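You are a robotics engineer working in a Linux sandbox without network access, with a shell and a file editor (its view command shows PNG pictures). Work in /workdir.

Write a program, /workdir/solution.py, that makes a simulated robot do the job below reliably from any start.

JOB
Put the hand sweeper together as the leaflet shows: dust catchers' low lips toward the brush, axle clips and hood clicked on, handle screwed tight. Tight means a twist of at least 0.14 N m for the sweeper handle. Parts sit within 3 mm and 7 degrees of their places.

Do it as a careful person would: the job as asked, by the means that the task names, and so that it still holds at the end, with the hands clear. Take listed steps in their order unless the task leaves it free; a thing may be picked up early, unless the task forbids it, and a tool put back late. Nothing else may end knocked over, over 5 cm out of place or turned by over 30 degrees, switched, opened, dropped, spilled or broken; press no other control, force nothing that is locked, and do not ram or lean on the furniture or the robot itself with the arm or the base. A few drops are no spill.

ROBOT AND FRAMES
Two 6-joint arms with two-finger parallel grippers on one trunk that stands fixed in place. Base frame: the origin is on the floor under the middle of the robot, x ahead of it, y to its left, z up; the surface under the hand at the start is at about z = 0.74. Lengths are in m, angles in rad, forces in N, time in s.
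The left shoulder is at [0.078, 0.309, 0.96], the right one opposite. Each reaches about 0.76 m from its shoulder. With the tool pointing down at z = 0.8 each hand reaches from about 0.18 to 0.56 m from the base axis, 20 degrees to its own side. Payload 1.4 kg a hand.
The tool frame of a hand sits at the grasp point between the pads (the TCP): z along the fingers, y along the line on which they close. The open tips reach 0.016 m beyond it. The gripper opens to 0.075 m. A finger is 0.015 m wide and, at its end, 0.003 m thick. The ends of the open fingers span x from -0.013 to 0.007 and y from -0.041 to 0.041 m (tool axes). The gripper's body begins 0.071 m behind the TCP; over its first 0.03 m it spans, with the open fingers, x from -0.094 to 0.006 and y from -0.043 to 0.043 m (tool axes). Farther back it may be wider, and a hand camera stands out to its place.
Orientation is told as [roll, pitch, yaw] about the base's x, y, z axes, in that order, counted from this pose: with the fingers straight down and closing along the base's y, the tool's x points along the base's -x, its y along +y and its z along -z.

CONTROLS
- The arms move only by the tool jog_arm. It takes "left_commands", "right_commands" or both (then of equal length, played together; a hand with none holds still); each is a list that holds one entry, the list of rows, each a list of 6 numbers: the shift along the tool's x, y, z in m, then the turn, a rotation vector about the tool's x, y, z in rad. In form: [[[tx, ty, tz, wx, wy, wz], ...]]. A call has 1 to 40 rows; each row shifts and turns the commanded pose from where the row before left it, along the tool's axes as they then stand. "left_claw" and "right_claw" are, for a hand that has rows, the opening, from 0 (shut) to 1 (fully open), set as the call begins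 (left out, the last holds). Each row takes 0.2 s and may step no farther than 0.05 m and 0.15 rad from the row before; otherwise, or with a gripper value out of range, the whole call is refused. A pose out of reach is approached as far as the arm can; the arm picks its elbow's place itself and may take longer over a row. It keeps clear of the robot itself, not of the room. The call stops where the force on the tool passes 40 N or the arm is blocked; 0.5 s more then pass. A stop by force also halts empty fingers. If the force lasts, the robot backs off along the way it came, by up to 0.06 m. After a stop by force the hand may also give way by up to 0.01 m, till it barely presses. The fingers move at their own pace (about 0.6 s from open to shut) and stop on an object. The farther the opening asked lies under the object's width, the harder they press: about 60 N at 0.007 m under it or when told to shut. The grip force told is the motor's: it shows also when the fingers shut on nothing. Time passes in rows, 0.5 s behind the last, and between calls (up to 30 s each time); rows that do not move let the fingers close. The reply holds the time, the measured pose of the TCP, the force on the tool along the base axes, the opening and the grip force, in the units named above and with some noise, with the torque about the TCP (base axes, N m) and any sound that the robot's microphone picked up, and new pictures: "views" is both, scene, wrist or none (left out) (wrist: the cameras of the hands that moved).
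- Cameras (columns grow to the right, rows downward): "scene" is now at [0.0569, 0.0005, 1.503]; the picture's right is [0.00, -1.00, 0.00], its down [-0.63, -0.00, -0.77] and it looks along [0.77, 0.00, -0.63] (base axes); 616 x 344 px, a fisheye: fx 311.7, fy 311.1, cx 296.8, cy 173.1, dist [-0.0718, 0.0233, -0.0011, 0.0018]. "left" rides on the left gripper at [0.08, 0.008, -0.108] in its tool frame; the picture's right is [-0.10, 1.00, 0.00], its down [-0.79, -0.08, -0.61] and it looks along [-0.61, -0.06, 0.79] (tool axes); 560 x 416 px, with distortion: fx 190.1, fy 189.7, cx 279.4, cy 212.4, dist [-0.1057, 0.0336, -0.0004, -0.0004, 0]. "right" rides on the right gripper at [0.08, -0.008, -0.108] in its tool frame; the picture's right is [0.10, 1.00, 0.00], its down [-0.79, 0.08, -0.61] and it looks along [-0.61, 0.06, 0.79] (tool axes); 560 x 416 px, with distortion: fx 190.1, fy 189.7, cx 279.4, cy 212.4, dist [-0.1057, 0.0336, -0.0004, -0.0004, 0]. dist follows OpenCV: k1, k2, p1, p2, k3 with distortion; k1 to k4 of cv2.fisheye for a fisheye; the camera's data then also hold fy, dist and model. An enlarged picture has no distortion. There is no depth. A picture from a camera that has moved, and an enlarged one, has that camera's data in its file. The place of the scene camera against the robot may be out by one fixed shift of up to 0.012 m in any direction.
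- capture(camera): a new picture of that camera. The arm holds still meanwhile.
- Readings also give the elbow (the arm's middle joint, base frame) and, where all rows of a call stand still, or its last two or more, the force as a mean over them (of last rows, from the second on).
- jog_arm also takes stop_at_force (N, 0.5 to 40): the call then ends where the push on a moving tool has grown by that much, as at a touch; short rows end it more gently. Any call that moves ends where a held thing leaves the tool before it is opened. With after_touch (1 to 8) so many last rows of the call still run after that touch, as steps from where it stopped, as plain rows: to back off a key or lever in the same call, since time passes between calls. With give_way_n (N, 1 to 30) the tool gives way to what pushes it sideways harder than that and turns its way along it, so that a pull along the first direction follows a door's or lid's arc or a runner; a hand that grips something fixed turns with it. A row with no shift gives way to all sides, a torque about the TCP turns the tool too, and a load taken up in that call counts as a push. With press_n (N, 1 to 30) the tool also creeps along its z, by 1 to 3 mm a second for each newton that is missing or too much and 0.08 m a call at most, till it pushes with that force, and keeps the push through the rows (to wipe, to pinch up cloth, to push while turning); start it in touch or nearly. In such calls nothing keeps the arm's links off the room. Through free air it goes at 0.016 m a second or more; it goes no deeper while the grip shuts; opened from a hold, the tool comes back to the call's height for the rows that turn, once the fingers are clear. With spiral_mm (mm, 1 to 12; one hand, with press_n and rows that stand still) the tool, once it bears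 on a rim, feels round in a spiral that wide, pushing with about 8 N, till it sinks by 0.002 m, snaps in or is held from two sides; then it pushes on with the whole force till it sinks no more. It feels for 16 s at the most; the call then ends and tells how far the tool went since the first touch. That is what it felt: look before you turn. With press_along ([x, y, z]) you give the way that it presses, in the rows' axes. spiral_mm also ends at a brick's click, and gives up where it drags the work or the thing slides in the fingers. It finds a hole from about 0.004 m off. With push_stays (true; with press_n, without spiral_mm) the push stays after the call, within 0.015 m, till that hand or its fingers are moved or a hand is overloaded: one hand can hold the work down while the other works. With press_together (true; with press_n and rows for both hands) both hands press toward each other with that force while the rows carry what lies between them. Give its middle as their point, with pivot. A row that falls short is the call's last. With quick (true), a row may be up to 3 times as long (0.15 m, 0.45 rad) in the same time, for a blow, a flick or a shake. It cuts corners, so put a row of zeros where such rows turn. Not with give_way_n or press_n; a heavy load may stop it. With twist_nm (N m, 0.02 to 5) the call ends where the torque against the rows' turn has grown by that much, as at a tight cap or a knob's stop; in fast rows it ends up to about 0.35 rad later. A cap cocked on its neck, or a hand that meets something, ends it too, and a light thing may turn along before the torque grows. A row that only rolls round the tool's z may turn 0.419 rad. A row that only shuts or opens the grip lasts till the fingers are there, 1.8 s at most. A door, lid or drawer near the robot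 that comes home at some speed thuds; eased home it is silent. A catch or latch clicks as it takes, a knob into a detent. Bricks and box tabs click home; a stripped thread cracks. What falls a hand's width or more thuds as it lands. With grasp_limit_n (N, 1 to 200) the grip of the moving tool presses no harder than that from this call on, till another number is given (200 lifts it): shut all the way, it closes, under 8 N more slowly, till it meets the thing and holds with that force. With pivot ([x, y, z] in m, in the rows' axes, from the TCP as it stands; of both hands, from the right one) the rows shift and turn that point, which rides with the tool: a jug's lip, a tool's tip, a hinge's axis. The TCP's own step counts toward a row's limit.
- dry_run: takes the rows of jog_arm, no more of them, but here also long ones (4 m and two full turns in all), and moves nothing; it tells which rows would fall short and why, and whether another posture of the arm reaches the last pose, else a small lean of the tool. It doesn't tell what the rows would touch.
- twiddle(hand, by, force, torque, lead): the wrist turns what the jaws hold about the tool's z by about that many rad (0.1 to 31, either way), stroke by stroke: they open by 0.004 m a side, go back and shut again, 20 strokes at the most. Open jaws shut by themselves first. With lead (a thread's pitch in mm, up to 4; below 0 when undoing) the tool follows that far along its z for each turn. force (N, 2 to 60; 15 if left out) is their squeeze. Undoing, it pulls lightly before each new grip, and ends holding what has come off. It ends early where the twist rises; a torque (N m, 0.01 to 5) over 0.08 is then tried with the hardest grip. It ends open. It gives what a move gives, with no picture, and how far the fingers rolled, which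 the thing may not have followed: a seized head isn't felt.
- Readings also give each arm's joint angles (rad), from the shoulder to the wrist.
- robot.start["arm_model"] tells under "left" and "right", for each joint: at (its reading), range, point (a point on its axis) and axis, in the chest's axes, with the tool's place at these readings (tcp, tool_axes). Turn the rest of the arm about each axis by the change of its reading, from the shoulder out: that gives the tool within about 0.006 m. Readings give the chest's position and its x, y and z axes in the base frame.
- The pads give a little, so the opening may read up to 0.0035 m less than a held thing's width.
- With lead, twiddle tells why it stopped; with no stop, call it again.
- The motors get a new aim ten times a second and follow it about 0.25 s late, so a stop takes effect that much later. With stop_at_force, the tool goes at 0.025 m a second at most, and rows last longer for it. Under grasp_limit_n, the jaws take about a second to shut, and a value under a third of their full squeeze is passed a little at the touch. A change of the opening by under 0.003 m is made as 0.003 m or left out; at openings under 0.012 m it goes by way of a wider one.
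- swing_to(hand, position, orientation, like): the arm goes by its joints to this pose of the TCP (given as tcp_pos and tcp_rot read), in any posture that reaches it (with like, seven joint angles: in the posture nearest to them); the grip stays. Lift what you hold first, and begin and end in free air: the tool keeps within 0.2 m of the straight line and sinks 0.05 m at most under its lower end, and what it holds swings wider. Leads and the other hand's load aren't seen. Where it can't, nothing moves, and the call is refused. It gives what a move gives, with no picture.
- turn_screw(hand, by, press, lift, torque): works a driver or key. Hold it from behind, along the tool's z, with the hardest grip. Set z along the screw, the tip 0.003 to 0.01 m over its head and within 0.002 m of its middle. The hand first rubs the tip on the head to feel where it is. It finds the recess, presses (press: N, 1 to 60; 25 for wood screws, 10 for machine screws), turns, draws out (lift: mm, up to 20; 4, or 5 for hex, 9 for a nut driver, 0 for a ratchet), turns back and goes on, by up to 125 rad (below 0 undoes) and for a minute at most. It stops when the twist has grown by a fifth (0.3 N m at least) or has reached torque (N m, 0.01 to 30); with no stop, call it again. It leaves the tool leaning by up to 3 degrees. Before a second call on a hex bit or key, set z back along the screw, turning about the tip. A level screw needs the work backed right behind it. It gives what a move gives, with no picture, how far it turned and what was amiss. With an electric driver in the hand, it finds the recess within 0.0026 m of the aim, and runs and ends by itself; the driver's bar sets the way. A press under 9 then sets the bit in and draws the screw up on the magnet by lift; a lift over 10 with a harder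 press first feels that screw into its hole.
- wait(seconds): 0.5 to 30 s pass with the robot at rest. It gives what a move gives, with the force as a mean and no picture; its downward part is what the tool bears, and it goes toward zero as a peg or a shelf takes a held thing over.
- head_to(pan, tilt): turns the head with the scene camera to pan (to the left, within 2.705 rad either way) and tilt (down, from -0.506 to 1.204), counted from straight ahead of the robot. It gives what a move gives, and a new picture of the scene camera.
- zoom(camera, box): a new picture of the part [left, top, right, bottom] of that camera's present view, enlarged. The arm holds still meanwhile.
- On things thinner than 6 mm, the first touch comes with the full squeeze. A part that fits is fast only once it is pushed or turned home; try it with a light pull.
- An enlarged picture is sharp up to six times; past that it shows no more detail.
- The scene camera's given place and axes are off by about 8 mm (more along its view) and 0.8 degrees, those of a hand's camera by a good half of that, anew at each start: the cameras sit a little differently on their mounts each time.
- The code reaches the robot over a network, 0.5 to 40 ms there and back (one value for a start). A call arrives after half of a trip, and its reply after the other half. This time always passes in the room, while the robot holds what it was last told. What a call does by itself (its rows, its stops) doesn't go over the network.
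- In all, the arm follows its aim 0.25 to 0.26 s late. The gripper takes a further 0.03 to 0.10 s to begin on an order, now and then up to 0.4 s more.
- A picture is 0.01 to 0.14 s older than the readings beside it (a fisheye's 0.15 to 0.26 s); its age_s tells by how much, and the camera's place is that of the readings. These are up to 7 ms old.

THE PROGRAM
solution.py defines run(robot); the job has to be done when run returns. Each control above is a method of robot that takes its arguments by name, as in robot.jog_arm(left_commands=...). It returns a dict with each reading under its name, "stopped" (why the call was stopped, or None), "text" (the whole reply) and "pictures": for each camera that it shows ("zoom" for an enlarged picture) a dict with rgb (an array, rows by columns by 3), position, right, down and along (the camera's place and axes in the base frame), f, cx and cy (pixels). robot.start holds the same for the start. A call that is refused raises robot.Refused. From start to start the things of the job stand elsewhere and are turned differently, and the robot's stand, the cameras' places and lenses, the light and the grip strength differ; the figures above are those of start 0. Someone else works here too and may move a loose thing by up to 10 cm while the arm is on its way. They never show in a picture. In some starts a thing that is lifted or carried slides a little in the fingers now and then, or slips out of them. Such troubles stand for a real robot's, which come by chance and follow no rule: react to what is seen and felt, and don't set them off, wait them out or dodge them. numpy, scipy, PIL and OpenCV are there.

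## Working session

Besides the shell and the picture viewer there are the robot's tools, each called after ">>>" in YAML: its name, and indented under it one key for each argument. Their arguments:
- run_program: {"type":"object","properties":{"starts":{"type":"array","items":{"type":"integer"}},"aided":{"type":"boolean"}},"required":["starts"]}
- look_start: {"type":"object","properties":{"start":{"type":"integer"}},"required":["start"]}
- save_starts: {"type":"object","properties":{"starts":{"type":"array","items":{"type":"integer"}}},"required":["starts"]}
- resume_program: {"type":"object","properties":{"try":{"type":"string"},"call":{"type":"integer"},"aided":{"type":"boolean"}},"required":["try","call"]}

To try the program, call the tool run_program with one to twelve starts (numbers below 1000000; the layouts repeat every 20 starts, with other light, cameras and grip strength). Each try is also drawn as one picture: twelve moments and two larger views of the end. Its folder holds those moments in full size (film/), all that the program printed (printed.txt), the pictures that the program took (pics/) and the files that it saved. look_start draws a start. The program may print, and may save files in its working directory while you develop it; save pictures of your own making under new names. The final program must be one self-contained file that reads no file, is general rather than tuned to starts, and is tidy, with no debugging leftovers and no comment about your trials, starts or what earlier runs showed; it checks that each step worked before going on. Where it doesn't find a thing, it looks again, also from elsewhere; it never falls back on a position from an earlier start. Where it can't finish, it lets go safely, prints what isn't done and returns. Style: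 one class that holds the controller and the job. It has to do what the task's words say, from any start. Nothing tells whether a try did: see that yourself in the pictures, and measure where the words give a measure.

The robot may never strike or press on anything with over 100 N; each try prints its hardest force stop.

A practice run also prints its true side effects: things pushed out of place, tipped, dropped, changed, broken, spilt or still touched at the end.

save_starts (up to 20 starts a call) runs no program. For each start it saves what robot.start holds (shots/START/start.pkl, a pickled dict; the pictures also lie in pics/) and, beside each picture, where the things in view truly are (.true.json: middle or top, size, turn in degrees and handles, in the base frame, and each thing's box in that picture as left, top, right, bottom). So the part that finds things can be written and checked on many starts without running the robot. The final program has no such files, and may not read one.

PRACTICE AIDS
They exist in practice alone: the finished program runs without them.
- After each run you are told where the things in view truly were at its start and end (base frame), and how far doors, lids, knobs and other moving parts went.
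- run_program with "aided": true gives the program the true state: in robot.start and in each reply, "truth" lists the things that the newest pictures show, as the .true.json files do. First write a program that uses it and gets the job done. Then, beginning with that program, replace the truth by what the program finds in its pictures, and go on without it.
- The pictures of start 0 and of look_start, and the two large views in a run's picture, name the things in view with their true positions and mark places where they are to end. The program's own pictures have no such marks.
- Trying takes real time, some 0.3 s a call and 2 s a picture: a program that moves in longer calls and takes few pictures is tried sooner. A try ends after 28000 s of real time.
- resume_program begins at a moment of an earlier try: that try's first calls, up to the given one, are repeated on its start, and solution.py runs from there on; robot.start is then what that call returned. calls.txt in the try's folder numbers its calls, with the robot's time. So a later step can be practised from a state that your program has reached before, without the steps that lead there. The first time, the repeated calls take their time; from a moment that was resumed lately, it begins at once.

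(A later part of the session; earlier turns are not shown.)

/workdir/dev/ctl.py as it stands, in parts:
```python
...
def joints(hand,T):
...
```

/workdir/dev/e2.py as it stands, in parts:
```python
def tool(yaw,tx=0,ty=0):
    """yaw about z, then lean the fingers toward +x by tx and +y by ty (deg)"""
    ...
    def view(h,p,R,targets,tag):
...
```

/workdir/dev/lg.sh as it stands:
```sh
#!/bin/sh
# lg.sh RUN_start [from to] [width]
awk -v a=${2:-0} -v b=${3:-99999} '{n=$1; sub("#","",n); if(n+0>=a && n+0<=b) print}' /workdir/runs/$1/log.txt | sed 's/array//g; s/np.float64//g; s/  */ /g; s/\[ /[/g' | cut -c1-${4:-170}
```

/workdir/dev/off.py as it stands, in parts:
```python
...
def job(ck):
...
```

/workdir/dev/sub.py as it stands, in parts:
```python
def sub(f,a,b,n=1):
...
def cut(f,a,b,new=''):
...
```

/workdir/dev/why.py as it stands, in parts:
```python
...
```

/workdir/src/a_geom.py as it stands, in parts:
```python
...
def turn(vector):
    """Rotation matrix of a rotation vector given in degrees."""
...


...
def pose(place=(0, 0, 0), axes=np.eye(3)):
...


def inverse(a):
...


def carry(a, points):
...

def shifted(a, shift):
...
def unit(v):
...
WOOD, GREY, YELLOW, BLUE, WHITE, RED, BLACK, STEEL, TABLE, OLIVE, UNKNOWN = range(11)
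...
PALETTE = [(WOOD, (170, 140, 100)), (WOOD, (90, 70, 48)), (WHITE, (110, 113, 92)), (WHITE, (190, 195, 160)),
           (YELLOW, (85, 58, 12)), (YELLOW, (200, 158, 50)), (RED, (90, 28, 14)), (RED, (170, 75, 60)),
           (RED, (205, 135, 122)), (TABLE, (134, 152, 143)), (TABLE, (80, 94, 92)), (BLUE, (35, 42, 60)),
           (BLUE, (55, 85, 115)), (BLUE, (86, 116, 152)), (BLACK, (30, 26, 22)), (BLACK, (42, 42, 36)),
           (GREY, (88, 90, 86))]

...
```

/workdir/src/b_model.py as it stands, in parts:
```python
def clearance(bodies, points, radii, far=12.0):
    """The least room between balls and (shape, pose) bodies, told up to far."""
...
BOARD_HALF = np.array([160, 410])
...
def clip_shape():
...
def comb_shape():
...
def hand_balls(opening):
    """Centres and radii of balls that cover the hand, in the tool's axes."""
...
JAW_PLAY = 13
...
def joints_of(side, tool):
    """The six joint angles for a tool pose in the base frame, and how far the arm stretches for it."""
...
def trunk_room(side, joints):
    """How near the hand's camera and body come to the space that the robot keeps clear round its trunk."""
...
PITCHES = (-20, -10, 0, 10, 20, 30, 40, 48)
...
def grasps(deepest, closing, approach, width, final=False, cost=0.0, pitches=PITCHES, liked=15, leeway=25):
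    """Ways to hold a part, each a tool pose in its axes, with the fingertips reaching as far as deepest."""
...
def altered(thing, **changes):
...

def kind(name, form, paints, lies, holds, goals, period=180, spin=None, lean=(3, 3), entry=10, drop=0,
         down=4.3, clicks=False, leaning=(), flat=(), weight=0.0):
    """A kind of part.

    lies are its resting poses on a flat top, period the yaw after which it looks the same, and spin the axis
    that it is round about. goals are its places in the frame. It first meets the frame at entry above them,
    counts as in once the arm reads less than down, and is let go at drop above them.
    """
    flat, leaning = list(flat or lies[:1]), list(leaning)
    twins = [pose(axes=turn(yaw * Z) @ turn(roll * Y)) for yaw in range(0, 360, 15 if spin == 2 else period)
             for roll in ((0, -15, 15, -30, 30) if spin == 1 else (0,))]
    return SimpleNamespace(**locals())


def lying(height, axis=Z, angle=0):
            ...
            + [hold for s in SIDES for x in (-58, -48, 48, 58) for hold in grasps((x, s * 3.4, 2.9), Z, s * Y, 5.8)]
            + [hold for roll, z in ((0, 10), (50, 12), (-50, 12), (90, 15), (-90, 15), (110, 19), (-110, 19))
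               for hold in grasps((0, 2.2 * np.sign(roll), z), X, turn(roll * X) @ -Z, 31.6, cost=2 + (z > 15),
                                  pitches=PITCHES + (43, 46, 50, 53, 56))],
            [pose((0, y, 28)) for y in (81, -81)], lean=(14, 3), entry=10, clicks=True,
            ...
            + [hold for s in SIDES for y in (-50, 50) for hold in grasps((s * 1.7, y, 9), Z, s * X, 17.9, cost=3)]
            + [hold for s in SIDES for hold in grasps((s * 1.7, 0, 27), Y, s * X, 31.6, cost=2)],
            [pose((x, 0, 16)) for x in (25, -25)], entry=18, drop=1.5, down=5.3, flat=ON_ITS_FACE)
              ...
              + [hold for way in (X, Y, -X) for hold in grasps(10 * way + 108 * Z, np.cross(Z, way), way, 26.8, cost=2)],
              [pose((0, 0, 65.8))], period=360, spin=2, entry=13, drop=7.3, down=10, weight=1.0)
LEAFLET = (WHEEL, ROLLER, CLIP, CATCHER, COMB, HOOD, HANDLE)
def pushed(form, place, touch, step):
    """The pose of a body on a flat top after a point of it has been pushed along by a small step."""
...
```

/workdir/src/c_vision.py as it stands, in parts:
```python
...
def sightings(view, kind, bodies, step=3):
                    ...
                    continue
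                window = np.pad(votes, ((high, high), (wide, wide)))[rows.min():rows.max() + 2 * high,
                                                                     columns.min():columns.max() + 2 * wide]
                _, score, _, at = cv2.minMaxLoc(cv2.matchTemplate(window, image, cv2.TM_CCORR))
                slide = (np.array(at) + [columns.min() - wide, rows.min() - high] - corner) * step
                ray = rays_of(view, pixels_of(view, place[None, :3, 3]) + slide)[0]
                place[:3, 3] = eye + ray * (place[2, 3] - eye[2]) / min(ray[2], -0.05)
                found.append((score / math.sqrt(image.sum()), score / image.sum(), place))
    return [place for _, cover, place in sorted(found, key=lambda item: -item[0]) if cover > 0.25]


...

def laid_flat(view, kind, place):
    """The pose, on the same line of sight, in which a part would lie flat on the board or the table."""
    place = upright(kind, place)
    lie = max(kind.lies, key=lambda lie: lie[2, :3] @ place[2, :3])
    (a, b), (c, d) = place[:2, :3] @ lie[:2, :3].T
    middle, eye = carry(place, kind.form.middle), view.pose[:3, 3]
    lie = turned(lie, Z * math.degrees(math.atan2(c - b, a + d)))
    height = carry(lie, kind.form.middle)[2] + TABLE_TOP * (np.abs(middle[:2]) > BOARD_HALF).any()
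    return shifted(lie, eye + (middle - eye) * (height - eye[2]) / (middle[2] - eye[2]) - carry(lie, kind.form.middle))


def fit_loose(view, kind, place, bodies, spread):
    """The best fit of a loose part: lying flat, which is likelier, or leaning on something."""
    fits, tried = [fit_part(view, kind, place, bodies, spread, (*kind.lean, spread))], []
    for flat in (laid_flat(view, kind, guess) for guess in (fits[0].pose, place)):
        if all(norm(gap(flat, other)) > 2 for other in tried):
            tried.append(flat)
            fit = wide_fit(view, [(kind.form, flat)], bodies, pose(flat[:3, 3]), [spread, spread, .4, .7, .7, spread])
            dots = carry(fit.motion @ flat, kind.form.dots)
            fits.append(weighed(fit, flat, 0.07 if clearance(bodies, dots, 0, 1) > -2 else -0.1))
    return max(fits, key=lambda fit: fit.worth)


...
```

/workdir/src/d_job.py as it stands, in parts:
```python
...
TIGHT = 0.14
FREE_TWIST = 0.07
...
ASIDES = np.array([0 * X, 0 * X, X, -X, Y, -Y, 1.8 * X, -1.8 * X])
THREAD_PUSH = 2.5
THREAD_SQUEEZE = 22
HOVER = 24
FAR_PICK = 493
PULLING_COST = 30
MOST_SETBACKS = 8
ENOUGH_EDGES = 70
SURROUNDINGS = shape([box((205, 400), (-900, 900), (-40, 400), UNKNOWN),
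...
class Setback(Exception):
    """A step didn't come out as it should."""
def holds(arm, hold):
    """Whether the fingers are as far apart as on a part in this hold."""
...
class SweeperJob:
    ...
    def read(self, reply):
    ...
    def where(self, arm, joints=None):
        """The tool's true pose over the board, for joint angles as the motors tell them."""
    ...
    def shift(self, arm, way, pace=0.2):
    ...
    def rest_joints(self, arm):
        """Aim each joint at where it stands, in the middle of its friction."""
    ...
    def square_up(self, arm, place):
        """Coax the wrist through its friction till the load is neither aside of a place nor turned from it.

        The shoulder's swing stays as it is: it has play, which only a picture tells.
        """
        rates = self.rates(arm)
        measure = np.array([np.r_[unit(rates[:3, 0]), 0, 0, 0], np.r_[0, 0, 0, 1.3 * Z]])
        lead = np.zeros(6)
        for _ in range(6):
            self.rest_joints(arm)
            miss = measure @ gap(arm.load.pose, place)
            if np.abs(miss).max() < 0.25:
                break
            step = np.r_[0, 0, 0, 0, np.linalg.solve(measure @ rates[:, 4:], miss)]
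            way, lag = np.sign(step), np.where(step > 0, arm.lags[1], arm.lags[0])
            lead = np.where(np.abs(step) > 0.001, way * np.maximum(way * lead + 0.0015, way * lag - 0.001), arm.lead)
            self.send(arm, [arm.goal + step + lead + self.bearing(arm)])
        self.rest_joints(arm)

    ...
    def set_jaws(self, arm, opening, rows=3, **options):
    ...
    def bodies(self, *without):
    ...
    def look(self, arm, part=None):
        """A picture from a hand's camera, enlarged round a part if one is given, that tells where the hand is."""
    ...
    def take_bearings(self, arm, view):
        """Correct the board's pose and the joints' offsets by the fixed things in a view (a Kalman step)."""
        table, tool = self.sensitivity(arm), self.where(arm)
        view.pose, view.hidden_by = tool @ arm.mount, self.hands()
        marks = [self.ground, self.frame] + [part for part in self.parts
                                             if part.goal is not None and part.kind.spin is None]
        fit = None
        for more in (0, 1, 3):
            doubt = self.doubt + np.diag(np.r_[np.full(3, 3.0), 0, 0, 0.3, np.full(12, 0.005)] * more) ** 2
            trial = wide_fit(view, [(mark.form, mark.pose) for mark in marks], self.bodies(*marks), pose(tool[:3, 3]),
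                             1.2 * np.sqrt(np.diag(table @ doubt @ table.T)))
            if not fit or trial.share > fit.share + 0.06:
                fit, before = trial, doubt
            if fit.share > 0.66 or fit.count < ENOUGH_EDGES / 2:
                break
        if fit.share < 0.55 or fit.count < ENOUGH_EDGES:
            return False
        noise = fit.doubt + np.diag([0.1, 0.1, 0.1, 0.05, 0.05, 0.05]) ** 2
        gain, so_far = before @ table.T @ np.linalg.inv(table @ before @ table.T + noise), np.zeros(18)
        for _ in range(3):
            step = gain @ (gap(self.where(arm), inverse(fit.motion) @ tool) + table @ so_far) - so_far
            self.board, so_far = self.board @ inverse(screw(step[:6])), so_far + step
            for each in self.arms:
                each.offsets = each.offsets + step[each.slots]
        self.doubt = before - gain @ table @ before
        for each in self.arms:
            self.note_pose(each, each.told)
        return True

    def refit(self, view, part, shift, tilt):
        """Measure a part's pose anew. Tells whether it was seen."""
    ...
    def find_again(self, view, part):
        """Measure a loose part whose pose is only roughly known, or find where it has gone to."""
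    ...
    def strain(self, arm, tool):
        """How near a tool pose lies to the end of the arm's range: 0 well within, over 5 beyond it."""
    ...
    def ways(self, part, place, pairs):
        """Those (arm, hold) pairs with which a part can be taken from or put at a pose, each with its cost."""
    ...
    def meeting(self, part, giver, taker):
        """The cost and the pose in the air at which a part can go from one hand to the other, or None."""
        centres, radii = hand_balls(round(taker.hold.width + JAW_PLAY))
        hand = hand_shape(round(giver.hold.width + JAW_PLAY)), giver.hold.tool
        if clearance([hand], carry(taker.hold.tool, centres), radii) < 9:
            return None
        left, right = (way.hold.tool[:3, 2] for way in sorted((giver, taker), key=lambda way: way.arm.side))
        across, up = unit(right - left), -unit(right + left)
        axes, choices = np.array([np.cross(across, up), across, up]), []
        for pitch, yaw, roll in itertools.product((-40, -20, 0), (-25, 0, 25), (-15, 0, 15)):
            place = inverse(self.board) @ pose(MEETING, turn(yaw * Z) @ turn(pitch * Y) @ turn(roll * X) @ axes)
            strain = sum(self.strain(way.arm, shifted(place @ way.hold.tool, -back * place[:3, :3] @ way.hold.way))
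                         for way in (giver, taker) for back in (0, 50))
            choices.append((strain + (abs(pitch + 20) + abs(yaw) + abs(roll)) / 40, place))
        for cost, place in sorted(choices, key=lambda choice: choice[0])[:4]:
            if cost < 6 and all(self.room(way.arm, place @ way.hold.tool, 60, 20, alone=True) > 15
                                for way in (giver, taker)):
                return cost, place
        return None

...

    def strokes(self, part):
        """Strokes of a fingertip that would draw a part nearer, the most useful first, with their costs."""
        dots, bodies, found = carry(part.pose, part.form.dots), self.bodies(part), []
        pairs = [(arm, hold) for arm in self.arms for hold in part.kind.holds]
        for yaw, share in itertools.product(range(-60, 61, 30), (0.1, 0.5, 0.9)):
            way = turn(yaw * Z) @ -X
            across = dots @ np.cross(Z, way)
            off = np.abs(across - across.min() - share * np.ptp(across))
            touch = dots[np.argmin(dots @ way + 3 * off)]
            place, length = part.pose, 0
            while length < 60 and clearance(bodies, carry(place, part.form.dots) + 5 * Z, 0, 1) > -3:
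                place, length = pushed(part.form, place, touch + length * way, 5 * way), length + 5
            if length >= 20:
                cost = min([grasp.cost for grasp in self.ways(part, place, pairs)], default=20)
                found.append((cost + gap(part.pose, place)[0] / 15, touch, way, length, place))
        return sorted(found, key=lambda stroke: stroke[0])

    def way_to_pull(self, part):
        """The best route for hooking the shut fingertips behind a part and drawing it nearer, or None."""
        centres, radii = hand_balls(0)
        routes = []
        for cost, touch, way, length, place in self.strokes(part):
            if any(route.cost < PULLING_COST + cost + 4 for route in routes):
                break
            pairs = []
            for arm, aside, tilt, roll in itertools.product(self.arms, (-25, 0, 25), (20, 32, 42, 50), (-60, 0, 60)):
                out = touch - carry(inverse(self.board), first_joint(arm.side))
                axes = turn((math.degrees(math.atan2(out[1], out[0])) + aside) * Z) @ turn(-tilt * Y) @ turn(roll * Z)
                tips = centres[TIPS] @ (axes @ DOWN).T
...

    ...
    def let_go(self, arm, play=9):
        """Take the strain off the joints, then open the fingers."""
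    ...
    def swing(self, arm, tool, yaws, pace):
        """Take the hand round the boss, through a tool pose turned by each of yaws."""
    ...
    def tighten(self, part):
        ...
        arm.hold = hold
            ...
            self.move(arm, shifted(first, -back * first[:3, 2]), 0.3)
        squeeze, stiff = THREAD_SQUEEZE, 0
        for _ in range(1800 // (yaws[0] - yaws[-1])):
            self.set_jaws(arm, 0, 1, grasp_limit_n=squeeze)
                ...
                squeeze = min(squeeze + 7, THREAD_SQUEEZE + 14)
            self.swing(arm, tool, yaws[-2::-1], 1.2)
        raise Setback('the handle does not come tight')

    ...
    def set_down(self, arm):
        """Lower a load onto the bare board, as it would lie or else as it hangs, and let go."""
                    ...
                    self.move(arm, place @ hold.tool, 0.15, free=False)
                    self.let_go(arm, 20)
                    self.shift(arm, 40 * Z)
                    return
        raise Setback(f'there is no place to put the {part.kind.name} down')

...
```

View /tmp/m.jpg

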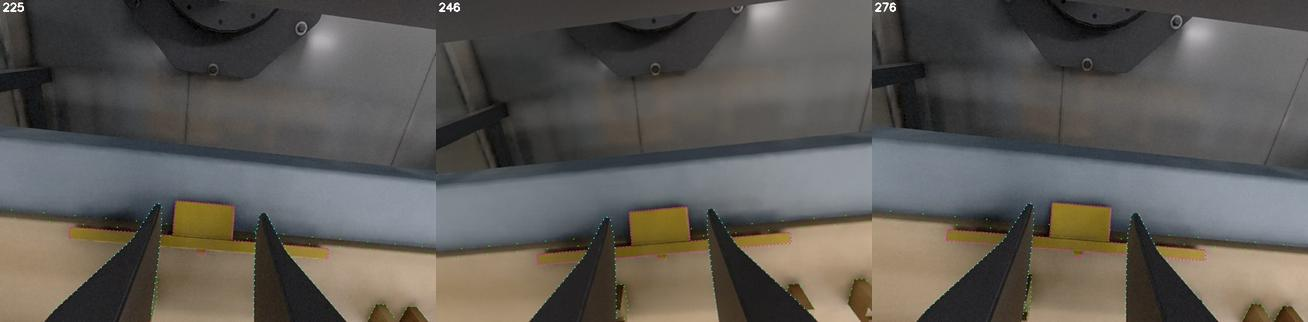

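```bash
cd /workdir; dev/lg.sh 046_start44 160 168 200 | grep -v "look \|frame \|load \|checkp" | sed 's/  */ /g; s/\[ /[/g' | cut -c1-170; cat > /tmp/s.py <<'EOF'
exec(open('/workdir/dev/off.py').read())
for sort in LEAFLET:
    out=collections.defaultdict(list)
    for h in sort.holds:
        c,r=hand_balls(round(h.width+JAW_PLAY))
        room=min(clearance([(sort.form,pose())],carry(shifted(h.tool,-b*h.way),c),r,8) for b in (0,4,8))
        y=h.tool[:3,1];pitch=math.degrees(math.atan2(np.cross(h.way,h.tool[:3,2])@-y,h.way@h.tool[:3,2]))
        out[(h.width,tuple(h.way.round(2)),tuple(y.round(1)),round(h.tool[0,3]/10) if sort is CLIP and h.width==5.8 else 0)].append(f'{pitch:.0f}:{room:.1f}')
    for k,v in out.items():
        if min(float(x.split(':')[1]) for x in v)<4: print(sort.name,k[0],np.array(k[1]),np.array(k[2]),' '.join(v))
EOF
python3 /tmp/s.py
```

```text
#160 t282 seat brush roller [(0.73, 112), (0.73, 110)]
#160 t282 plan axle clip (11.6, 'right', 'pass', ([-60.85, -149.99, 118.07, 64.69, -2.85, 168.98])) cpu 0.3
#160 t282 PICK right axle clip [105.32 -276.25 5.21 96.49 -0.01 115.09] tool [0.02 -33.51 25.08]
#163 t295 find axle clip [(0.84, 205), (0.84, 206), (0.84, 205), (0.86, 206)] [105.11 -276.48 5.35 96.18 0.03 115.04]
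#167 t301 refit axle clip [(0.22, 228)] [105.11 -276.48 5.35 96.18 0.03 115.04] by [0. 0. 0. 0. 0. 0.]
#167 t301 find axle clip [(0.23, 225), (0.32, 325), (0.26, 306), (0.63, 128), (0.22, 192), (0.28, 197), (0.83, 198), (0.84, 210), (0.82, 206), (0.85, 210), (0.84, 210), (
wheel 13.2 [-0. -0. -1.] [0. 1. 0.] 0:2.2 10:3.6 20:3.7 30:3.6
wheel 13.2 [-0. -0. -1.] [ 0. -1.  0.] 0:2.2 10:3.6 20:3.7 30:3.6
axle clip 5.8 [0. 1. 0.] [ 0.  0. -1.] 10:6.6 20:6.6 30:6.6 40:6.6 48:6.6 -20:3.6 -10:3.6 0:3.8
axle clip 5.8 [0. 1. 0.] [0. 0. 1.] -20:3.6 -10:3.6 0:3.6 10:3.8 20:4.4 30:4.4
axle clip 5.8 [0. 1. 0.] [ 0.  0. -1.] 10:3.8 20:3.7 30:3.8 40:4.0 48:3.7
axle clip 5.8 [0. 1. 0.] [0. 0. 1.] -20:3.6 -10:3.6 0:3.8 10:6.6 20:6.6 30:6.6 40:6.6 48:6.6
axle clip 5.8 [0. 1. 0.] [0. 0. 1.] 10:3.8 20:3.7 30:3.8 40:4.0 48:3.7
axle clip 5.8 [0. 1. 0.] [ 0.  0. -1.] -20:3.6 -10:3.6 0:3.6 10:3.8 20:4.4 30:4.4
axle clip 5.8 [-0. -1. -0.] [0. 0. 1.] 10:6.6 20:6.6 30:6.6 40:6.6 48:6.6 -20:3.6 -10:3.6 0:3.8
axle clip 5.8 [-0. -1. -0.] [0. 0. 1.] 10:3.8 20:3.7 30:3.8 40:4.0 48:3.7
axle clip 5.8 [-0. -1. -0.] [ 0.  0. -1.] -20:3.6 -10:3.6 0:3.6 10:3.8 20:4.4 30:4.4
axle clip 5.8 [-0. -1. -0.] [0. 0. 1.] -20:3.6 -10:3.6 0:3.6 10:3.8 20:4.4 30:4.4
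axle clip 5.8 [-0. -1. -0.] [ 0.  0. -1.] -20:3.6 -10:3.6 0:3.8 10:6.6 20:6.6 30:6.6 40:6.6 48:6.6
axle clip 5.8 [-0. -1. -0.] [ 0.  0. -1.] 10:3.8 20:3.7 30:3.8 40:4.0 48:3.7
axle clip 31.6 [ 0.    0.77 -0.64] [1. 0. 0.] -20:2.7 -10:3.1 0:2.5 10:3.3 20:4.1 30:5.6 40:6.7 48:6.7 43:6.7 46:6.7 50:6.7 53:6.4 56:6.0
axle clip 31.6 [ 0.    0.77 -0.64] [-1.  0.  0.] -20:3.2 -10:0.9 0:-0.3 10:0.6 20:1.7 30:2.9 40:4.2 48:4.4 43:4.3 46:4.5 50:4.4 53:4.2 56:4.2
axle clip 31.6 [ 0.   -0.77 -0.64] [1. 0. 0.] -20:3.2 -10:0.9 0:-0.3 10:0.6 20:1.7 30:2.9 40:4.2 48:4.4 43:4.3 46:4.5 50:4.4 53:4.2 56:4.2
axle clip 31.6 [ 0.   -0.77 -0.64] [-1.  0.  0.] -20:2.7 -10:3.1 0:2.5 10:3.3 20:4.1 30:5.6 40:6.7 48:6.7 43:6.7 46:6.7 50:6.7 53:6.4 56:6.0
axle clip 31.6 [ 0.  1. -0.] [1. 0. 0.] -20:-1.4 -10:-0.2 0:0.8 10:1.1 20:2.0 30:2.0 40:2.2 48:3.2 43:2.5 46:2.9 50:3.4 53:3.8 56:4.0
axle clip 31.6 [ 0.  1. -0.] [-1.  0.  0.] -20:-0.8 -10:-0.2 0:0.7 10:0.9 20:0.7 30:0.8 40:1.4 48:0.9 43:1.6 46:1.2 50:0.6 53:0.1 56:-0.4
axle clip 31.6 [ 0. -1. -0.] [1. 0. 0.] -20:-0.8 -10:-0.2 0:0.7 10:0.9 20:0.7 30:0.8 40:1.4 48:0.9 43:1.6 46:1.2 50:0.6 53:0.1 56:-0.4
axle clip 31.6 [ 0. -1. -0.] [-1.  0.  0.] -20:-1.4 -10:-0.2 0:0.8 10:1.1 20:2.0 30:2.0 40:2.2 48:3.2 43:2.5 46:2.9 50:3.4 53:3.8 56:4.0
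axle clip 31.6 [0.   0.94 0.34] [1. 0. 0.] -20:-2.4 -10:-2.1 0:-0.4 10:-0.0 20:1.9 30:2.7 40:2.6 48:2.6 43:2.7 46:2.7 50:2.5 53:2.4 56:2.3
axle clip 31.6 [0.   0.94 0.34] [-1.  0.  0.] -20:0.8 -10:0.8 0:1.7 10:0.8 20:0.1 30:-0.1 40:-0.0 48:-1.5 43:-0.6 46:-1.1 50:-1.9 53:-2.4 56:-2.1
axle clip 31.6 [ 0.   -0.94  0.34] [1. 0. 0.] -20:0.8 -10:0.8 0:1.7 10:0.8 20:0.1 30:-0.1 40:-0.0 48:-1.5 43:-0.6 46:-1.1 50:-1.9 53:-2.4 56:-2.1
axle clip 31.6 [ 0.   -0.94  0.34] [-1.  0.  0.] -20:-2.4 -10:-2.1 0:-0.4 10:-0.0 20:1.9 30:2.7 40:2.6 48:2.6 43:2.7 46:2.7 50:2.5 53:2.4 56:2.3
brush comb 31.6 [-0. -0. -1.] [0. 1. 0.] -20:3.3 -10:3.8 0:3.1 10:4.2 20:4.6 30:4.3 40:3.3 48:3.1
brush comb 31.6 [-0. -0. -1.] [ 0. -1.  0.] -20:3.3 -10:3.8 0:3.1 10:4.2 20:4.6 30:4.3 40:3.3 48:3.1
brush comb 31.6 [1. 0. 0.] [0. 1. 0.] -20:1.4 -10:-0.3 0:0.6 10:1.4 20:2.1 30:2.5 40:3.3 48:2.9
brush comb 31.6 [1. 0. 0.] [ 0. -1.  0.] -20:1.6 -10:1.5 0:2.0 10:2.7 20:2.9 30:4.0 40:5.6 48:5.6
brush comb 31.6 [-1. -0. -0.] [0. 1. 0.] -20:1.6 -10:1.5 0:2.0 10:2.7 20:2.9 30:4.0 40:5.6 48:5.6
brush comb 31.6 [-1. -0. -0.] [ 0. -1.  0.] -20:1.4 -10:-0.3 0:0.6 10:1.4 20:2.1 30:2.5 40:3.3 48:2.9
hood 28 [-0. -0. -1.] [0. 1. 0.] -20:2.2 -10:2.2 0:2.2 10:2.2 20:2.2 30:2.2 40:2.2 48:2.2
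hood 28 [-0. -0. -1.] [ 0. -1.  0.] -20:2.2 -10:2.2 0:2.2 10:2.2 20:2.2 30:2.2 40:2.2 48:2.2
hood 28 [-0. -0. -1.] [-0.5  0.9  0. ] -20:2.2 -10:2.2 0:2.2 10:2.2 20:2.2 30:2.2 40:2.2 48:2.2
hood 28 [-0. -0. -1.] [ 0.5 -0.9  0. ] -20:2.2 -10:2.2 0:2.2 10:2.2 20:2.2 30:2.2 40:2.2 48:2.2
hood 28 [-0. -0. -1.] [-0.9  0.5  0. ] -20:2.2 -10:2.2 0:2.2 10:2.2 20:2.2 30:2.2 40:2.2 48:2.2
hood 28 [-0. -0. -1.] [ 0.9 -0.5  0. ] -20:2.2 -10:2.2 0:2.2 10:2.2 20:2.2 30:2.2 40:2.2 48:2.2
hood 28 [-0. -0. -1.] [-1.  0.  0.] -20:2.2 -10:2.2 0:2.2 10:2.2 20:2.2 30:2.2 40:2.2 48:2.2
hood 28 [-0. -0. -1.] [ 1. -0.  0.] -20:2.2 -10:2.2 0:2.2 10:2.2 20:2.2 30:2.2 40:2.2 48:2.2
hood 28 [-0. -0. -1.] [-0.9 -0.5  0. ] -20:2.2 -10:2.2 0:2.2 10:2.2 20:2.2 30:2.2 40:2.2 48:2.2
hood 28 [-0. -0. -1.] [0.9 0.5 0. ] -20:2.2 -10:2.2 0:2.2 10:2.2 20:2.2 30:2.2 40:2.2 48:2.2
hood 28 [-0. -0. -1.] [-0.5 -0.9  0. ] -20:2.2 -10:2.2 0:2.2 10:2.2 20:2.2 30:2.2 40:2.2 48:2.2
hood 28 [-0. -0. -1.] [0.5 0.9 0. ] -20:2.2 -10:2.2 0:2.2 10:2.2 20:2.2 30:2.2 40:2.2 48:2.2
```

```bash
cd /workdir; cat > /tmp/e.py <<'EOF'
exec(open('/workdir/dev/sub.py').read())
sub('a','''(YELLOW, (85, 58, 12)), (YELLOW, (200, 158, 50)), (RED, (90, 28, 14)), (RED, (170, 75, 60)),
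           (RED, (205, 135, 122)), (TABLE, (134, 152, 143)), (TABLE, (80, 94, 92)), (BLUE, (35, 42, 60)),
           (BLUE, (55, 85, 115)), (BLUE, (86, 116, 152)), (BLACK, (30, 26, 22)), (BLACK, (42, 42, 36)),
           (GREY, (88, 90, 86))]''','''(YELLOW, (85, 58, 12)), (YELLOW, (200, 158, 50)), (YELLOW, (225, 183, 90)), (RED, (90, 28, 14)),
           (RED, (170, 75, 60)), (RED, (205, 135, 122)), (TABLE, (134, 152, 143)), (TABLE, (80, 94, 92)),
           (BLUE, (35, 42, 60)), (BLUE, (55, 85, 115)), (BLUE, (86, 116, 152)), (BLACK, (30, 26, 22)),
           (BLACK, (42, 42, 36)), (GREY, (88, 90, 86))]''')
sub('c','if cover > 0.25]','if cover > 0.15]')
sub('b','''def kind(name,''','''def eased(form, holds):
    """Holds on the ends of a tab, each moved up the tab till the open fingers clear the bar under it."""
    for hold in holds:
        centres, radii = hand_balls(round(hold.width + JAW_PLAY))
        for up in range(6):
            tool = shifted(hold.tool, up * Z)
            room = clearance([(form, pose())], carry(tool, centres), radii, 3)
            if room == 3:
                break
        yield altered(hold, tool=tool, cost=hold.cost + up / 4 + 3 * (3 - room))


def kind(name,''')
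sub('b','''               for hold in grasps((0, 2.2 * np.sign(roll), z), X, turn(roll * X) @ -Z, 31.6, cost=2 + (z > 15),
                                  pitches=PITCHES + (43, 46, 50, 53, 56))],''','''               for hold in eased(clip_shape(), grasps((0, 2.2 * np.sign(roll), z), X, turn(roll * X) @ -Z, 31.6,
                                                      cost=2 + (z > 15), pitches=PITCHES + (43, 46, 50, 53, 56)))],''')
sub('b','''for hold in grasps((s * 1.7, 0, 27), Y, s * X, 31.6, cost=2)],''','''for hold in eased(comb_shape(), grasps((s * 1.7, 0, 27), Y, s * X, 31.6, cost=2))],''')
sub('b','down=10, weight=1.0)','down=10, weight=0.45)')
sub('d','''        if fit.share < 0.55 or fit.count < ENOUGH_EDGES:''','''        if fit.share < 0.55 or fit.count < (ENOUGH_EDGES if fit.share < 0.85 else ENOUGH_EDGES / 2):''')
sub('d','''        lead = np.zeros(6)
        for _ in range(6):
            self.rest_joints(arm)
''','''        lead, start = np.zeros(6), arm.joints
        for _ in range(6):
            self.rest_joints(arm)
            arm.goal = np.r_[arm.joints[0], start[1:4], arm.joints[4:]]
''')
cut('d','''        squeeze, stiff = THREAD_SQUEEZE, 0
''','''            self.swing(arm, tool, yaws[-2::-1], 1.2)''','''        squeeze, stiff, height = THREAD_SQUEEZE, 0, np.inf
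        for _ in range(2200 // (yaws[0] - yaws[-1])):
            self.set_jaws(arm, 0, 1, grasp_limit_n=squeeze)
            if not holds(arm, arm.hold):
                raise Setback('the fingers missed the handle')
            arm.push = THREAD_PUSH
            self.swing(arm, tool, yaws[1:], 0.9)
            twist = arm.twist - FREE_TWIST
            self.let_go(arm, JAW_PLAY)
            seen = self.refit(self.look(arm, part), part, (0.5, 0.5, 2), 0.5)
            before, height = height, (inverse(self.frame.pose @ part.goal) @ part.pose)[2, 3]
            stiff = stiff + 1 if twist > TIGHT else 0
            if twist > 2 * TIGHT and stiff > 1 and (height < 2.3 or not seen):
                self.shift(arm, -55 * self.where(arm)[:3, 2], 0.4)
                return True
            stalled = seen and before - height < 0.3 * THREAD_PITCH * (yaws[0] - yaws[-1]) / 360
            if twist < 2 * TIGHT and (stiff or stalled and height < 2.3):
                squeeze = min(squeeze + 7, 2.5 * THREAD_SQUEEZE)
''')
sub('d','''THREAD_PUSH = 2.5
''','''THREAD_PITCH = 2.5
THREAD_PUSH = 2.5
''')
EOF
cat dev/sub.py; python3 /tmp/e.py; grep -n "def tighten" -A38 src/d_job.py | tail -26; python3 /tmp/s.py | grep 31.6 | cut -c1-190
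```

```text
def sub(f,a,b,n=1):
    f={'a':'src/a_geom.py','b':'src/b_model.py','c':'src/c_vision.py','d':'src/d_job.py','h':'dev/harness.py'}.get(f,f)
    f='/workdir/'+f;s=open(f).read();assert a in s,(f,a);assert n==0 or s.count(a)==1,('many',f,a);open(f,'w').write(s.replace(a,b))
def cut(f,a,b,new=''):
    f='/workdir/'+{'a':'src/a_geom.py','b':'src/b_model.py','c':'src/c_vision.py','d':'src/d_job.py','h':'dev/harness.py'}.get(f,f)
    s=open(f).read();i=s.index(a);j=s.index(b,i) if b else len(s);open(f,'w').write(s[:i]+new+s[j:])
871-            self.set_jaws(arm, 0, 1, grasp_limit_n=squeeze)
872-            if not holds(arm, arm.hold):
873-                raise Setback('the fingers missed the handle')
874-            arm.push = THREAD_PUSH
875-            self.swing(arm, tool, yaws[1:], 0.9)
876-            twist = arm.twist - FREE_TWIST
877-            self.let_go(arm, JAW_PLAY)
878-            seen = self.refit(self.look(arm, part), part, (0.5, 0.5, 2), 0.5)
879-            before, height = height, (inverse(self.frame.pose @ part.goal) @ part.pose)[2, 3]
880-            stiff = stiff + 1 if twist > TIGHT else 0
881-            if twist > 2 * TIGHT and stiff > 1 and (height < 2.3 or not seen):
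882-                self.shift(arm, -55 * self.where(arm)[:3, 2], 0.4)
883-                return True
884-            stalled = seen and before - height < 0.3 * THREAD_PITCH * (yaws[0] - yaws[-1]) / 360
885-            if twist < 2 * TIGHT and (stiff or stalled and height < 2.3):
886-                squeeze = min(squeeze + 7, 2.5 * THREAD_SQUEEZE)
887-            self.swing(arm, tool, yaws[-2::-1], 1.2)
888-        raise Setback('the handle does not come tight')
889-
890-    def recover(self):
891-        """Get back to a known state: empty hands clear, a doubtful load put down, and lost parts found."""
892-        for arm in self.arms:
893-            arm.push = 0
894-            if arm.load and (arm.unsure or not holds(arm, arm.hold)):
895-                part, arm.unsure = arm.load, False
896-                if arm.opening > 1:
axle clip 31.6 [ 0.    0.77 -0.64] [1. 0. 0.] -20:3.7 -10:3.1 0:3.5 10:3.3 20:4.1 30:5.6 40:6.7 48:6.7 43:6.7 46:6.7 50:6.7 53:6.4 56:6.0
axle clip 31.6 [ 0.    0.77 -0.64] [-1.  0.  0.] -20:3.2 -10:3.5 0:3.7 10:3.6 20:3.7 30:3.9 40:4.2 48:4.4 43:4.3 46:4.5 50:4.4 53:4.2 56:4.2
axle clip 31.6 [ 0.   -0.77 -0.64] [1. 0. 0.] -20:3.2 -10:3.5 0:3.7 10:3.6 20:3.7 30:3.9 40:4.2 48:4.4 43:4.3 46:4.5 50:4.4 53:4.2 56:4.2
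axle clip 31.6 [ 0.   -0.77 -0.64] [-1.  0.  0.] -20:3.7 -10:3.1 0:3.5 10:3.3 20:4.1 30:5.6 40:6.7 48:6.7 43:6.7 46:6.7 50:6.7 53:6.4 56:6.0
axle clip 31.6 [ 0.  1. -0.] [1. 0. 0.] -20:1.2 -10:3.2 0:3.8 10:3.8 20:4.0 30:3.0 40:3.0 48:3.2 43:3.3 46:3.5 50:3.4 53:3.8 56:4.0
axle clip 31.6 [ 0.  1. -0.] [-1.  0.  0.] -20:3.2 -10:3.8 0:3.7 10:3.6 20:3.6 30:3.8 40:3.5 48:3.2 43:3.3 46:3.2 50:3.2 53:2.8 56:2.2
axle clip 31.6 [ 0. -1. -0.] [1. 0. 0.] -20:3.2 -10:3.8 0:3.7 10:3.6 20:3.6 30:3.8 40:3.5 48:3.2 43:3.3 46:3.2 50:3.2 53:2.8 56:2.2
axle clip 31.6 [ 0. -1. -0.] [-1.  0.  0.] -20:1.2 -10:3.2 0:3.8 10:3.8 20:4.0 30:3.0 40:3.0 48:3.2 43:3.3 46:3.5 50:3.4 53:3.8 56:4.0
axle clip 31.6 [0.   0.94 0.34] [1. 0. 0.] -20:-2.6 -10:-0.2 0:1.5 10:3.5 20:3.4 30:3.4 40:3.5 48:3.6 43:3.6 46:3.7 50:3.5 53:3.4 56:3.3
axle clip 31.6 [0.   0.94 0.34] [-1.  0.  0.] -20:1.3 -10:1.8 0:3.4 10:3.4 20:3.4 30:2.5 40:1.8 48:0.3 43:1.7 46:0.9 50:-0.2 53:-1.1 56:-1.9
axle clip 31.6 [ 0.   -0.94  0.34] [1. 0. 0.] -20:1.3 -10:1.8 0:3.4 10:3.4 20:3.4 30:2.5 40:1.8 48:0.3 43:1.7 46:0.9 50:-0.2 53:-1.1 56:-1.9
axle clip 31.6 [ 0.   -0.94  0.34] [-1.  0.  0.] -20:-2.6 -10:-0.2 0:1.5 10:3.5 20:3.4 30:3.4 40:3.5 48:3.6 43:3.6 46:3.7 50:3.5 53:3.4 56:3.3
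brush comb 31.6 [-0. -0. -1.] [0. 1. 0.] -20:3.3 -10:3.8 0:3.1 10:4.2 20:4.6 30:4.3 40:3.3 48:3.1
brush comb 31.6 [-0. -0. -1.] [ 0. -1.  0.] -20:3.3 -10:3.8 0:3.1 10:4.2 20:4.6 30:4.3 40:3.3 48:3.1
brush comb 31.6 [1. 0. 0.] [0. 1. 0.] -20:3.4 -10:3.7 0:3.6 10:3.4 20:3.8 30:3.4 40:3.3 48:3.7
brush comb 31.6 [1. 0. 0.] [ 0. -1.  0.] -20:3.5 -10:3.2 0:3.3 10:3.5 20:3.8 30:4.0 40:5.6 48:5.6
brush comb 31.6 [-1. -0. -0.] [0. 1. 0.] -20:3.5 -10:3.2 0:3.3 10:3.5 20:3.8 30:4.0 40:5.6 48:5.6
brush comb 31.6 [-1. -0. -0.] [ 0. -1.  0.] -20:3.4 -10:3.7 0:3.6 10:3.4 20:3.8 30:3.4 40:3.3 48:3.7
```

```bash
cd /workdir; cat > /tmp/e.py <<'EOF'
exec(open('/workdir/dev/sub.py').read())
sub('b','''        yield altered(hold, tool=tool, cost=hold.cost + up / 4 + 3 * (3 - room))''','''        if room > 1.5:
            yield altered(hold, tool=tool, cost=hold.cost + up / 4 + 3 * (3 - room))''')
sub('b','(110, 19), (-110, 19))','(110, 16), (-110, 16))')
sub('b','down=10, weight=0.45)','down=10, leaning=[lying(0)], weight=0.45)')
sub('d','''                part, arm.unsure = arm.load, False
                if arm.opening > 1:
                    self.set_down(arm)
                arm.load, part.pose = None, None
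''','''                part, arm.unsure = arm.load, False
                if arm.opening > 1:
                    self.set_down(arm)
                    self.find_again(self.look(arm, part), part)
                else:
                    arm.load, part.pose = None, None
''')
sub('d','''                    self.let_go(arm, 20)
                    self.shift(arm, 40 * Z)
''','''                    self.let_go(arm, 20)
                    self.shift(arm, -45 * place[:3, :3] @ hold.way)
''')
EOF
python3 /tmp/e.py; for d in runs/04[456]_*; do grep -m1 spotted $d/log.txt | grep -o "('[a-z ]*', None)" | tr '\n' ' ' | sed "s|^|$d |"; done; echo; python3 dev/cover.py "range(20)" "[CLIP]" | sed 's/PULL\(.\)([^)]*)\[[^]]*\]/PULL\1/g' | cut -c1-150
```

```text
runs/046_start44 ('axle clip', None) 
0 clip r5.8(11)>l5.4 | clip r31.6(29) lay r5.8(9)>l5.4 18s
1 clip r31.6(15) lay l5.4(0) | clip r5.4(11) 22s
2 clip l31.6(17) lay l5.4(1) | clip PULLr r31.6(27) lay r5.8(12)>l5.4 24s
3 clip r5.8(13)>l5.4 | clip r31.6(27) lay r5.8(9)>l5.4 23s
4 clip r5.8(8)>l5.4 | clip r31.6(27) lay r5.8(9)>l5.4 19s
5 clip r5.8(9)>l5.4 | clip r5.8(11)>l5.4 2s
6 clip l5.8(23) lay r5.8(9)>l5.4 | clip r5.4(11) 28s
7 clip r5.4(11) lay l5.4(1) | clip r5.8(15)>l5.4 9s
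8 clip PULLr r31.6(34) lay r5.8(10)>l5.4 | clip PULLr r5.8(17)>l5.4 41s
9 clip PULLr r5.8(11)>l5.4 | clip r5.4(11) 21s
10 clip r5.8(9)>l5.4 | clip r5.4(1) 1s
11 clip r5.4(10) lay l5.4(0) | clip r5.8(13)>l5.4 8s
   no route axle clip [-186.86 -209.13    3.97 -123.02    1.29   73.72]
   l [282] 31.6 strain 6.5 room 4.4 tips 2.1 st 280 [-1.5  0.7  2.   0.2  0.5 -2. ]
   l [61] 5.8 strain 7.0 room 8 tips 3.9 st 186 [-1.1  0.5  2.4 -0.5  0.  -0.9]
   l [62] 5.8 strain 7.0 room 7.3 tips 3.9 st 166 [-1.   0.5  2.5 -0.8 -0.2 -0.9]
12 clip PULLr l5.4(7) | clip PULLr NONE 15s
13 clip r5.8(11)>l5.4 | clip r5.4(1) 1s
14 clip l31.6(17) lay l5.4(0) | clip r31.6(29) lay r5.8(9)>l5.4 29s
15 clip r5.8(9)>l5.4 | clip r5.8(15)>l5.4 3s
16 clip r5.8(10)>l5.4 | clip r5.8(12)>l5.4 3s
17 clip r5.8(9)>l5.4 | clip r5.4(10) 6s
18 clip r31.6(17) lay l5.4(1) | clip PULLr r31.6(37) lay r5.8(11)>l5.4 16s
19 clip r5.8(9)>l5.4 | clip r5.4(1) 2s
```

```bash
cd /workdir; cat dev/why.py; cat > /tmp/s.py <<'EOF'
sys_argv=None
import sys;sys.argv=['x','lib'];exec(open('/workdir/dev/cover.py').read())
j=job('runs/046_start52/ck/229.pkl');j.say=lambda *a:None
p=next(p for p in j.parts if p.kind is CLIP and p.goal is None);print(eul(p.pose))
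B=j.bodies(p)+[(SURROUNDINGS,pose())]
for a in j.arms:
  for pitch in (-20,-10,-5,0,3,6,10):
    row=[]
    for z in (17,19,21,23):
        best=None
        for sg in (1,-1):
            way=-p.pose[2,:3]*[0,1,1];way=unit(way)
            for h in grasps((0,2.2*np.sign(way[1]),z),X,way,31.6,pitches=[pitch]):
                T=p.pose@h.tool
                if T[0,0]>0:continue
                c,r=hand_balls(45)
                q,st=joints_of(a.side,j.board@T)
                row.append(f'z{z} st{j.strain(a,T):.1f}/{j.strain(a,shifted(T,30*Z)):.1f} tr{trunk_room(a.side,q):.0f} self{clearance([(CLIP.form,p.pose)],carry(T,c),r):.1f} tips{clearance(B,carry(T,c[TIPS])+3*Z,r[TIPS],8):.1f} rm{clearance(B,carry(T,c[~TIPS]),r[~TIPS],8):.1f}')
            break
    print(a.side[0],pitch,' | '.join(row),q.round(2))
EOF
python3 /tmp/s.py
```

```text
def why(j,part,place,pairs,top=8):
    rows=[];bodies=j.bodies(part)+[(SURROUNDINGS,pose())]
    for arm,hold in pairs:
        tool=place@hold.tool
        strain=max(j.strain(arm,shifted(tool,up*Z)) for up in (0,30))
        down=(place[:3,:3]@hold.way)[2]
        if down>-0.3:continue
        c,r=hand_balls(round(hold.width+JAW_PLAY))
        room=clearance(bodies,carry(tool,c[~TIPS]),r[~TIPS],8);tips=clearance(bodies,carry(tool,c[TIPS])+3*Z,r[TIPS],8)
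        q,st=joints_of(arm.side,j.board@tool)
        rows.append((max(strain-5,0)+max(1.5-room,0)+max(1.8-tips,0),arm.side[0],[i for i,h in enumerate(part.kind.holds) if h is hold],hold.width,'strain',round(strain,1),'room',round(room,1),'tips',round(tips,1),'st',round(st),q.round(1)))
    for r in sorted(rows,key=lambda r:r[0])[:top]:print('  ',*r[1:])
[-155.27 -158.5     7.35 -123.33    0.13   90.17]
l -20 z17 st0.0/0.0 tr56 self-2.3 tips2.7 rm1.4 | z19 st0.0/0.0 tr54 self-1.6 tips2.8 rm1.3 | z21 st0.0/0.0 tr52 self-2.8 tips2.7 rm0.9 | z23 st0.0/0.0 tr50 self-1.3 tips3.0 rm0.9 [-0.85  1.    1.13  1.26 -0.25  0.75]
l -10 z17 st0.0/0.0 tr31 self-2.4 tips2.9 rm5.2 | z19 st0.0/0.0 tr29 self-1.4 tips3.0 rm5.3 | z21 st0.0/0.0 tr27 self-2.4 tips3.7 rm4.2 | z23 st0.0/0.0 tr25 self-0.7 tips3.7 rm3.1 [-0.9   0.86  1.32  1.07 -0.13  0.83]
l -5 z17 st0.0/0.0 tr19 self-2.0 tips2.6 rm7.3 | z19 st0.0/0.0 tr17 self-1.3 tips3.2 rm6.2 | z21 st0.0/0.0 tr15 self-2.5 tips3.7 rm5.1 | z23 st0.0/0.0 tr14 self-0.5 tips4.2 rm4.0 [-0.92  0.81  1.4   0.99 -0.07  0.86]
l 0 z17 st2.3/0.0 tr7 self-2.0 tips2.3 rm8.0 | z19 st3.1/0.0 tr6 self-1.2 tips3.4 rm7.0 | z21 st3.8/0.0 tr5 self-2.6 tips3.7 rm5.9 | z23 st4.5/0.0 tr3 self-0.6 tips4.7 rm4.8 [-0.95  0.75  1.48  0.9  -0.    0.89]
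l 3 z17 st5.4/0.0 tr2 self-2.4 tips2.7 rm8.0 | z19 st6.1/0.0 tr1 self-0.9 tips3.5 rm8.0 | z21 st6.8/0.0 tr0 self-2.9 tips4.3 rm7.0 | z23 st7.4/0.0 tr-1 self-0.9 tips4.8 rm6.0 [-0.97  0.72  1.53  0.85  0.04  0.91]
l 6 z17 st8.3/0.0 tr-2 self-2.8 tips2.9 rm8.0 | z19 st8.9/0.0 tr-4 self-0.8 tips3.6 rm8.0 | z21 st9.5/0.0 tr-5 self-2.2 tips4.9 rm8.0 | z23 st10.0/0.0 tr-6 self-1.2 tips4.8 rm7.1 [-0.99  0.7   1.57  0.81  0.08  0.92]
l 10 z17 st11.6/0.0 tr-9 self-2.5 tips2.9 rm8.0 | z19 st12.1/0.1 tr-10 self-1.3 tips4.0 rm8.0 | z21 st12.5/0.5 tr-12 self-0.7 tips4.9 rm8.0 | z23 st13.0/1.0 tr-13 self-0.7 tips4.8 rm8.0 [-1.02  0.66  1.63  0.75  0.14  0.95]
r -20 z17 st0.0/0.0 tr56 self-2.3 tips2.7 rm1.4 | z19 st0.0/0.0 tr54 self-1.6 tips2.8 rm1.3 | z21 st0.0/0.0 tr52 self-2.8 tips2.7 rm0.9 | z23 st0.0/0.0 tr50 self-1.3 tips3.0 rm0.9 [ 0.75  0.86  1.4   1.12  0.25 -0.79]
r -10 z17 st0.0/0.0 tr31 self-2.4 tips2.9 rm5.2 | z19 st0.0/0.0 tr29 self-1.4 tips3.0 rm5.3 | z21 st0.3/0.0 tr27 self-2.4 tips3.7 rm4.2 | z23 st0.9/0.0 tr25 self-0.7 tips3.7 rm3.1 [ 0.81  0.74  1.56  0.96  0.13 -0.86]
r -5 z17 st2.6/0.0 tr19 self-2.0 tips2.6 rm7.3 | z19 st3.1/0.0 tr17 self-1.3 tips3.2 rm6.2 | z21 st3.6/0.0 tr15 self-2.5 tips3.7 rm5.1 | z23 st4.0/0.0 tr14 self-0.5 tips4.2 rm4.0 [ 0.84  0.69  1.63  0.88  0.07 -0.9 ]
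r 0 z17 st5.5/0.0 tr7 self-2.0 tips2.3 rm8.0 | z19 st5.9/0.0 tr6 self-1.2 tips3.4 rm7.0 | z21 st6.4/0.0 tr5 self-2.6 tips3.7 rm5.9 | z23 st6.8/0.0 tr3 self-0.6 tips4.7 rm4.8 [ 0.87  0.64  1.7   0.81 -0.   -0.93]
r 3 z17 st7.1/0.0 tr2 self-2.4 tips2.7 rm8.0 | z19 st7.5/0.0 tr1 self-0.9 tips3.5 rm8.0 | z21 st7.9/0.0 tr0 self-2.9 tips4.3 rm7.0 | z23 st8.4/0.0 tr-1 self-0.9 tips4.8 rm6.0 [ 0.89  0.62  1.73  0.77 -0.04 -0.95]
r 6 z17 st8.8/0.0 tr-2 self-2.8 tips2.9 rm8.0 | z19 st9.2/0.0 tr-4 self-0.8 tips3.6 rm8.0 | z21 st9.7/0.0 tr-5 self-2.2 tips4.9 rm8.0 | z23 st10.1/0.0 tr-6 self-1.2 tips4.8 rm7.1 [ 0.91  0.59  1.77  0.73 -0.09 -0.97]
r 10 z17 st11.3/0.0 tr-9 self-2.5 tips2.9 rm8.0 | z19 st11.7/0.0 tr-10 self-1.3 tips4.0 rm8.0 | z21 st12.2/0.2 tr-12 self-0.7 tips4.9 rm8.0 | z23 st12.6/0.6 tr-13 self-0.7 tips4.8 rm8.0 [ 0.94  0.56  1.81  0.68 -0.15 -1.  ]
```

```bash
cd /workdir; cat > /tmp/e.py <<'EOF'
exec(open('/workdir/dev/sub.py').read())
sub('d','carry(taker.hold.tool, centres), radii) < 9:','carry(taker.hold.tool, centres), radii) < 7:')
cut('d','''    def strokes(self, part):''','''    def way_to_pull(self, part):''','''    def strokes(self, part):
        """Strokes of a fingertip that would bring a part to a handier place, the most useful first, with costs."""
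        dots, bodies, found = carry(part.pose, part.form.dots), self.bodies(part), []
        pairs = [(arm, hold) for arm in self.arms for hold in part.kind.holds]
        for yaw, share in itertools.product(range(0, 360, 30), (0.1, 0.5, 0.9)):
            way = turn(yaw * Z) @ X
            across = dots @ np.cross(Z, way)
            off = np.abs(across - across.min() - share * np.ptp(across))
            touch = dots[np.argmin(dots @ way + 3 * off)]
            place, length = part.pose, 0
            while length < 60 and clearance(bodies, np.maximum(carry(place, part.form.dots), NO_LOWER) + 5 * Z, 0, 1) > -3:
                place, length = pushed(part.form, place, touch + length * way, 5 * way), length + 5
            if length >= 20 and (np.abs(carry(place, part.form.middle)[:2]) < BOARD_HALF - 15).all():
                place = laid_flat(place[:3, 3] + 1000 * Z, part.kind, place)
                cost = min([grasp.cost for grasp in self.ways(part, place, pairs)], default=20)
                found.append((cost + abs(place[0, 3] + 40) / 15, touch, way, length, place))
        return sorted(found, key=lambda stroke: stroke[0])

''')
sub('d','np.maximum(carry(place, part.form.dots), NO_LOWER) + 5 * Z, 0, 1) > -3:','carry(place, outline), 0, 1) > -3:')
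sub('d','''        pairs = [(arm, hold) for arm in self.arms for hold in part.kind.holds]
        for yaw, share in itertools.product(range(0, 360''','''        outline = carry(inverse(part.pose), np.c_[dots[:, :2], dots[:, 2].clip(0) + 5])
        pairs = [(arm, hold) for arm in self.arms for hold in part.kind.holds]
        for yaw, share in itertools.product(range(0, 360''')
sub('d','''itertools.product(self.arms, (-25, 0, 25), (20, 32, 42, 50), (-60, 0, 60)):''','''itertools.product(self.arms, (-25, 0, 25), HOOK_TILTS, (-60, 0, 60)):''')
sub('d','''PULLING_COST = 30
''','''PULLING_COST = 30
HOOK_TILTS = (-10, 5, 20, 32, 42, 50)
''')
sub('c','''def laid_flat(view, kind, place):
    """The pose, on the same line of sight, in which''','''def laid_flat(eye, kind, place):
    """The pose, on the same line of sight from eye, in which''')
sub('c','''    middle, eye = carry(place, kind.form.middle), view.pose[:3, 3]
''','''    middle = carry(place, kind.form.middle)
''')
sub('c','(laid_flat(view, kind, guess)','(laid_flat(view.pose[:3, 3], kind, guess)')
EOF
python3 /tmp/e.py;  python3 dev/cover.py "[0,2,3,4,8,9,12,14,18]" "[CLIP]" | sed 's/  */ /g' | cut -c1-300
```

```text
0 clip r5.8(11)>l5.4 | clip r31.6(14)>l5.4 2s
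2 clip l31.6(17) lay l5.4(1) | clip PULLr(46,[ 159. -238. 17. -46. -23. 88.],[-71. 0. 0.])[ 90. -238. 5. -96. 0. 104.] r31.6(24)>l5.4 26s
3 clip r31.6(12)>l5.4 | clip r5.8(11)>l5.4 1s
4 clip r5.8(8)>l5.4 | clip r31.6(13)>l5.4 1s
8 clip PULLr(42,[ 69. -231. 20. 0. -20. 24.],[-59. -34. 0.])[ 62. -271. 5. -96. 0. 174.] r5.8(11)>l5.4 | clip PULLr(51,[ 143. -175. 18. 38. -20. -40.],[-68. 0. 0.])[ 110. -124. 5. 97. 0. 45.] r5.8(17)>l5.4 43s
9 clip PULLr(38,[ 50. -270. 19. 4. -2. -62.],[-34. 59. 0.])[ 6. -193. 7. 0. 0. 88.] l5.4(6) | clip PULLr(42,[ 157. -237. 19. 0. -42. -4.],[-56. 32. 0.])[ 83. -188. 5. 96. -0. 55.] r5.8(11)>l5.4 22s
12 clip PULLl(34,[-177. -155. 20. 0. 10. -84.],[56. 0. 0.])[ -93. -158. 5. -96. 0. 90.] r5.8(9)>l5.4 | clip r5.4(9) 19s
14 clip r31.6(13)>l5.4 | clip l31.6(18) lay l5.4(1) 11s
18 clip r31.6(17) lay l5.4(1) | clip PULLr(60,[ 177. -193. 17. -46. -23. 117.],[-65. 0. 0.])[ 93. -196. 5. 97. 0. 104.] r31.6(29)>l5.4 12s
```

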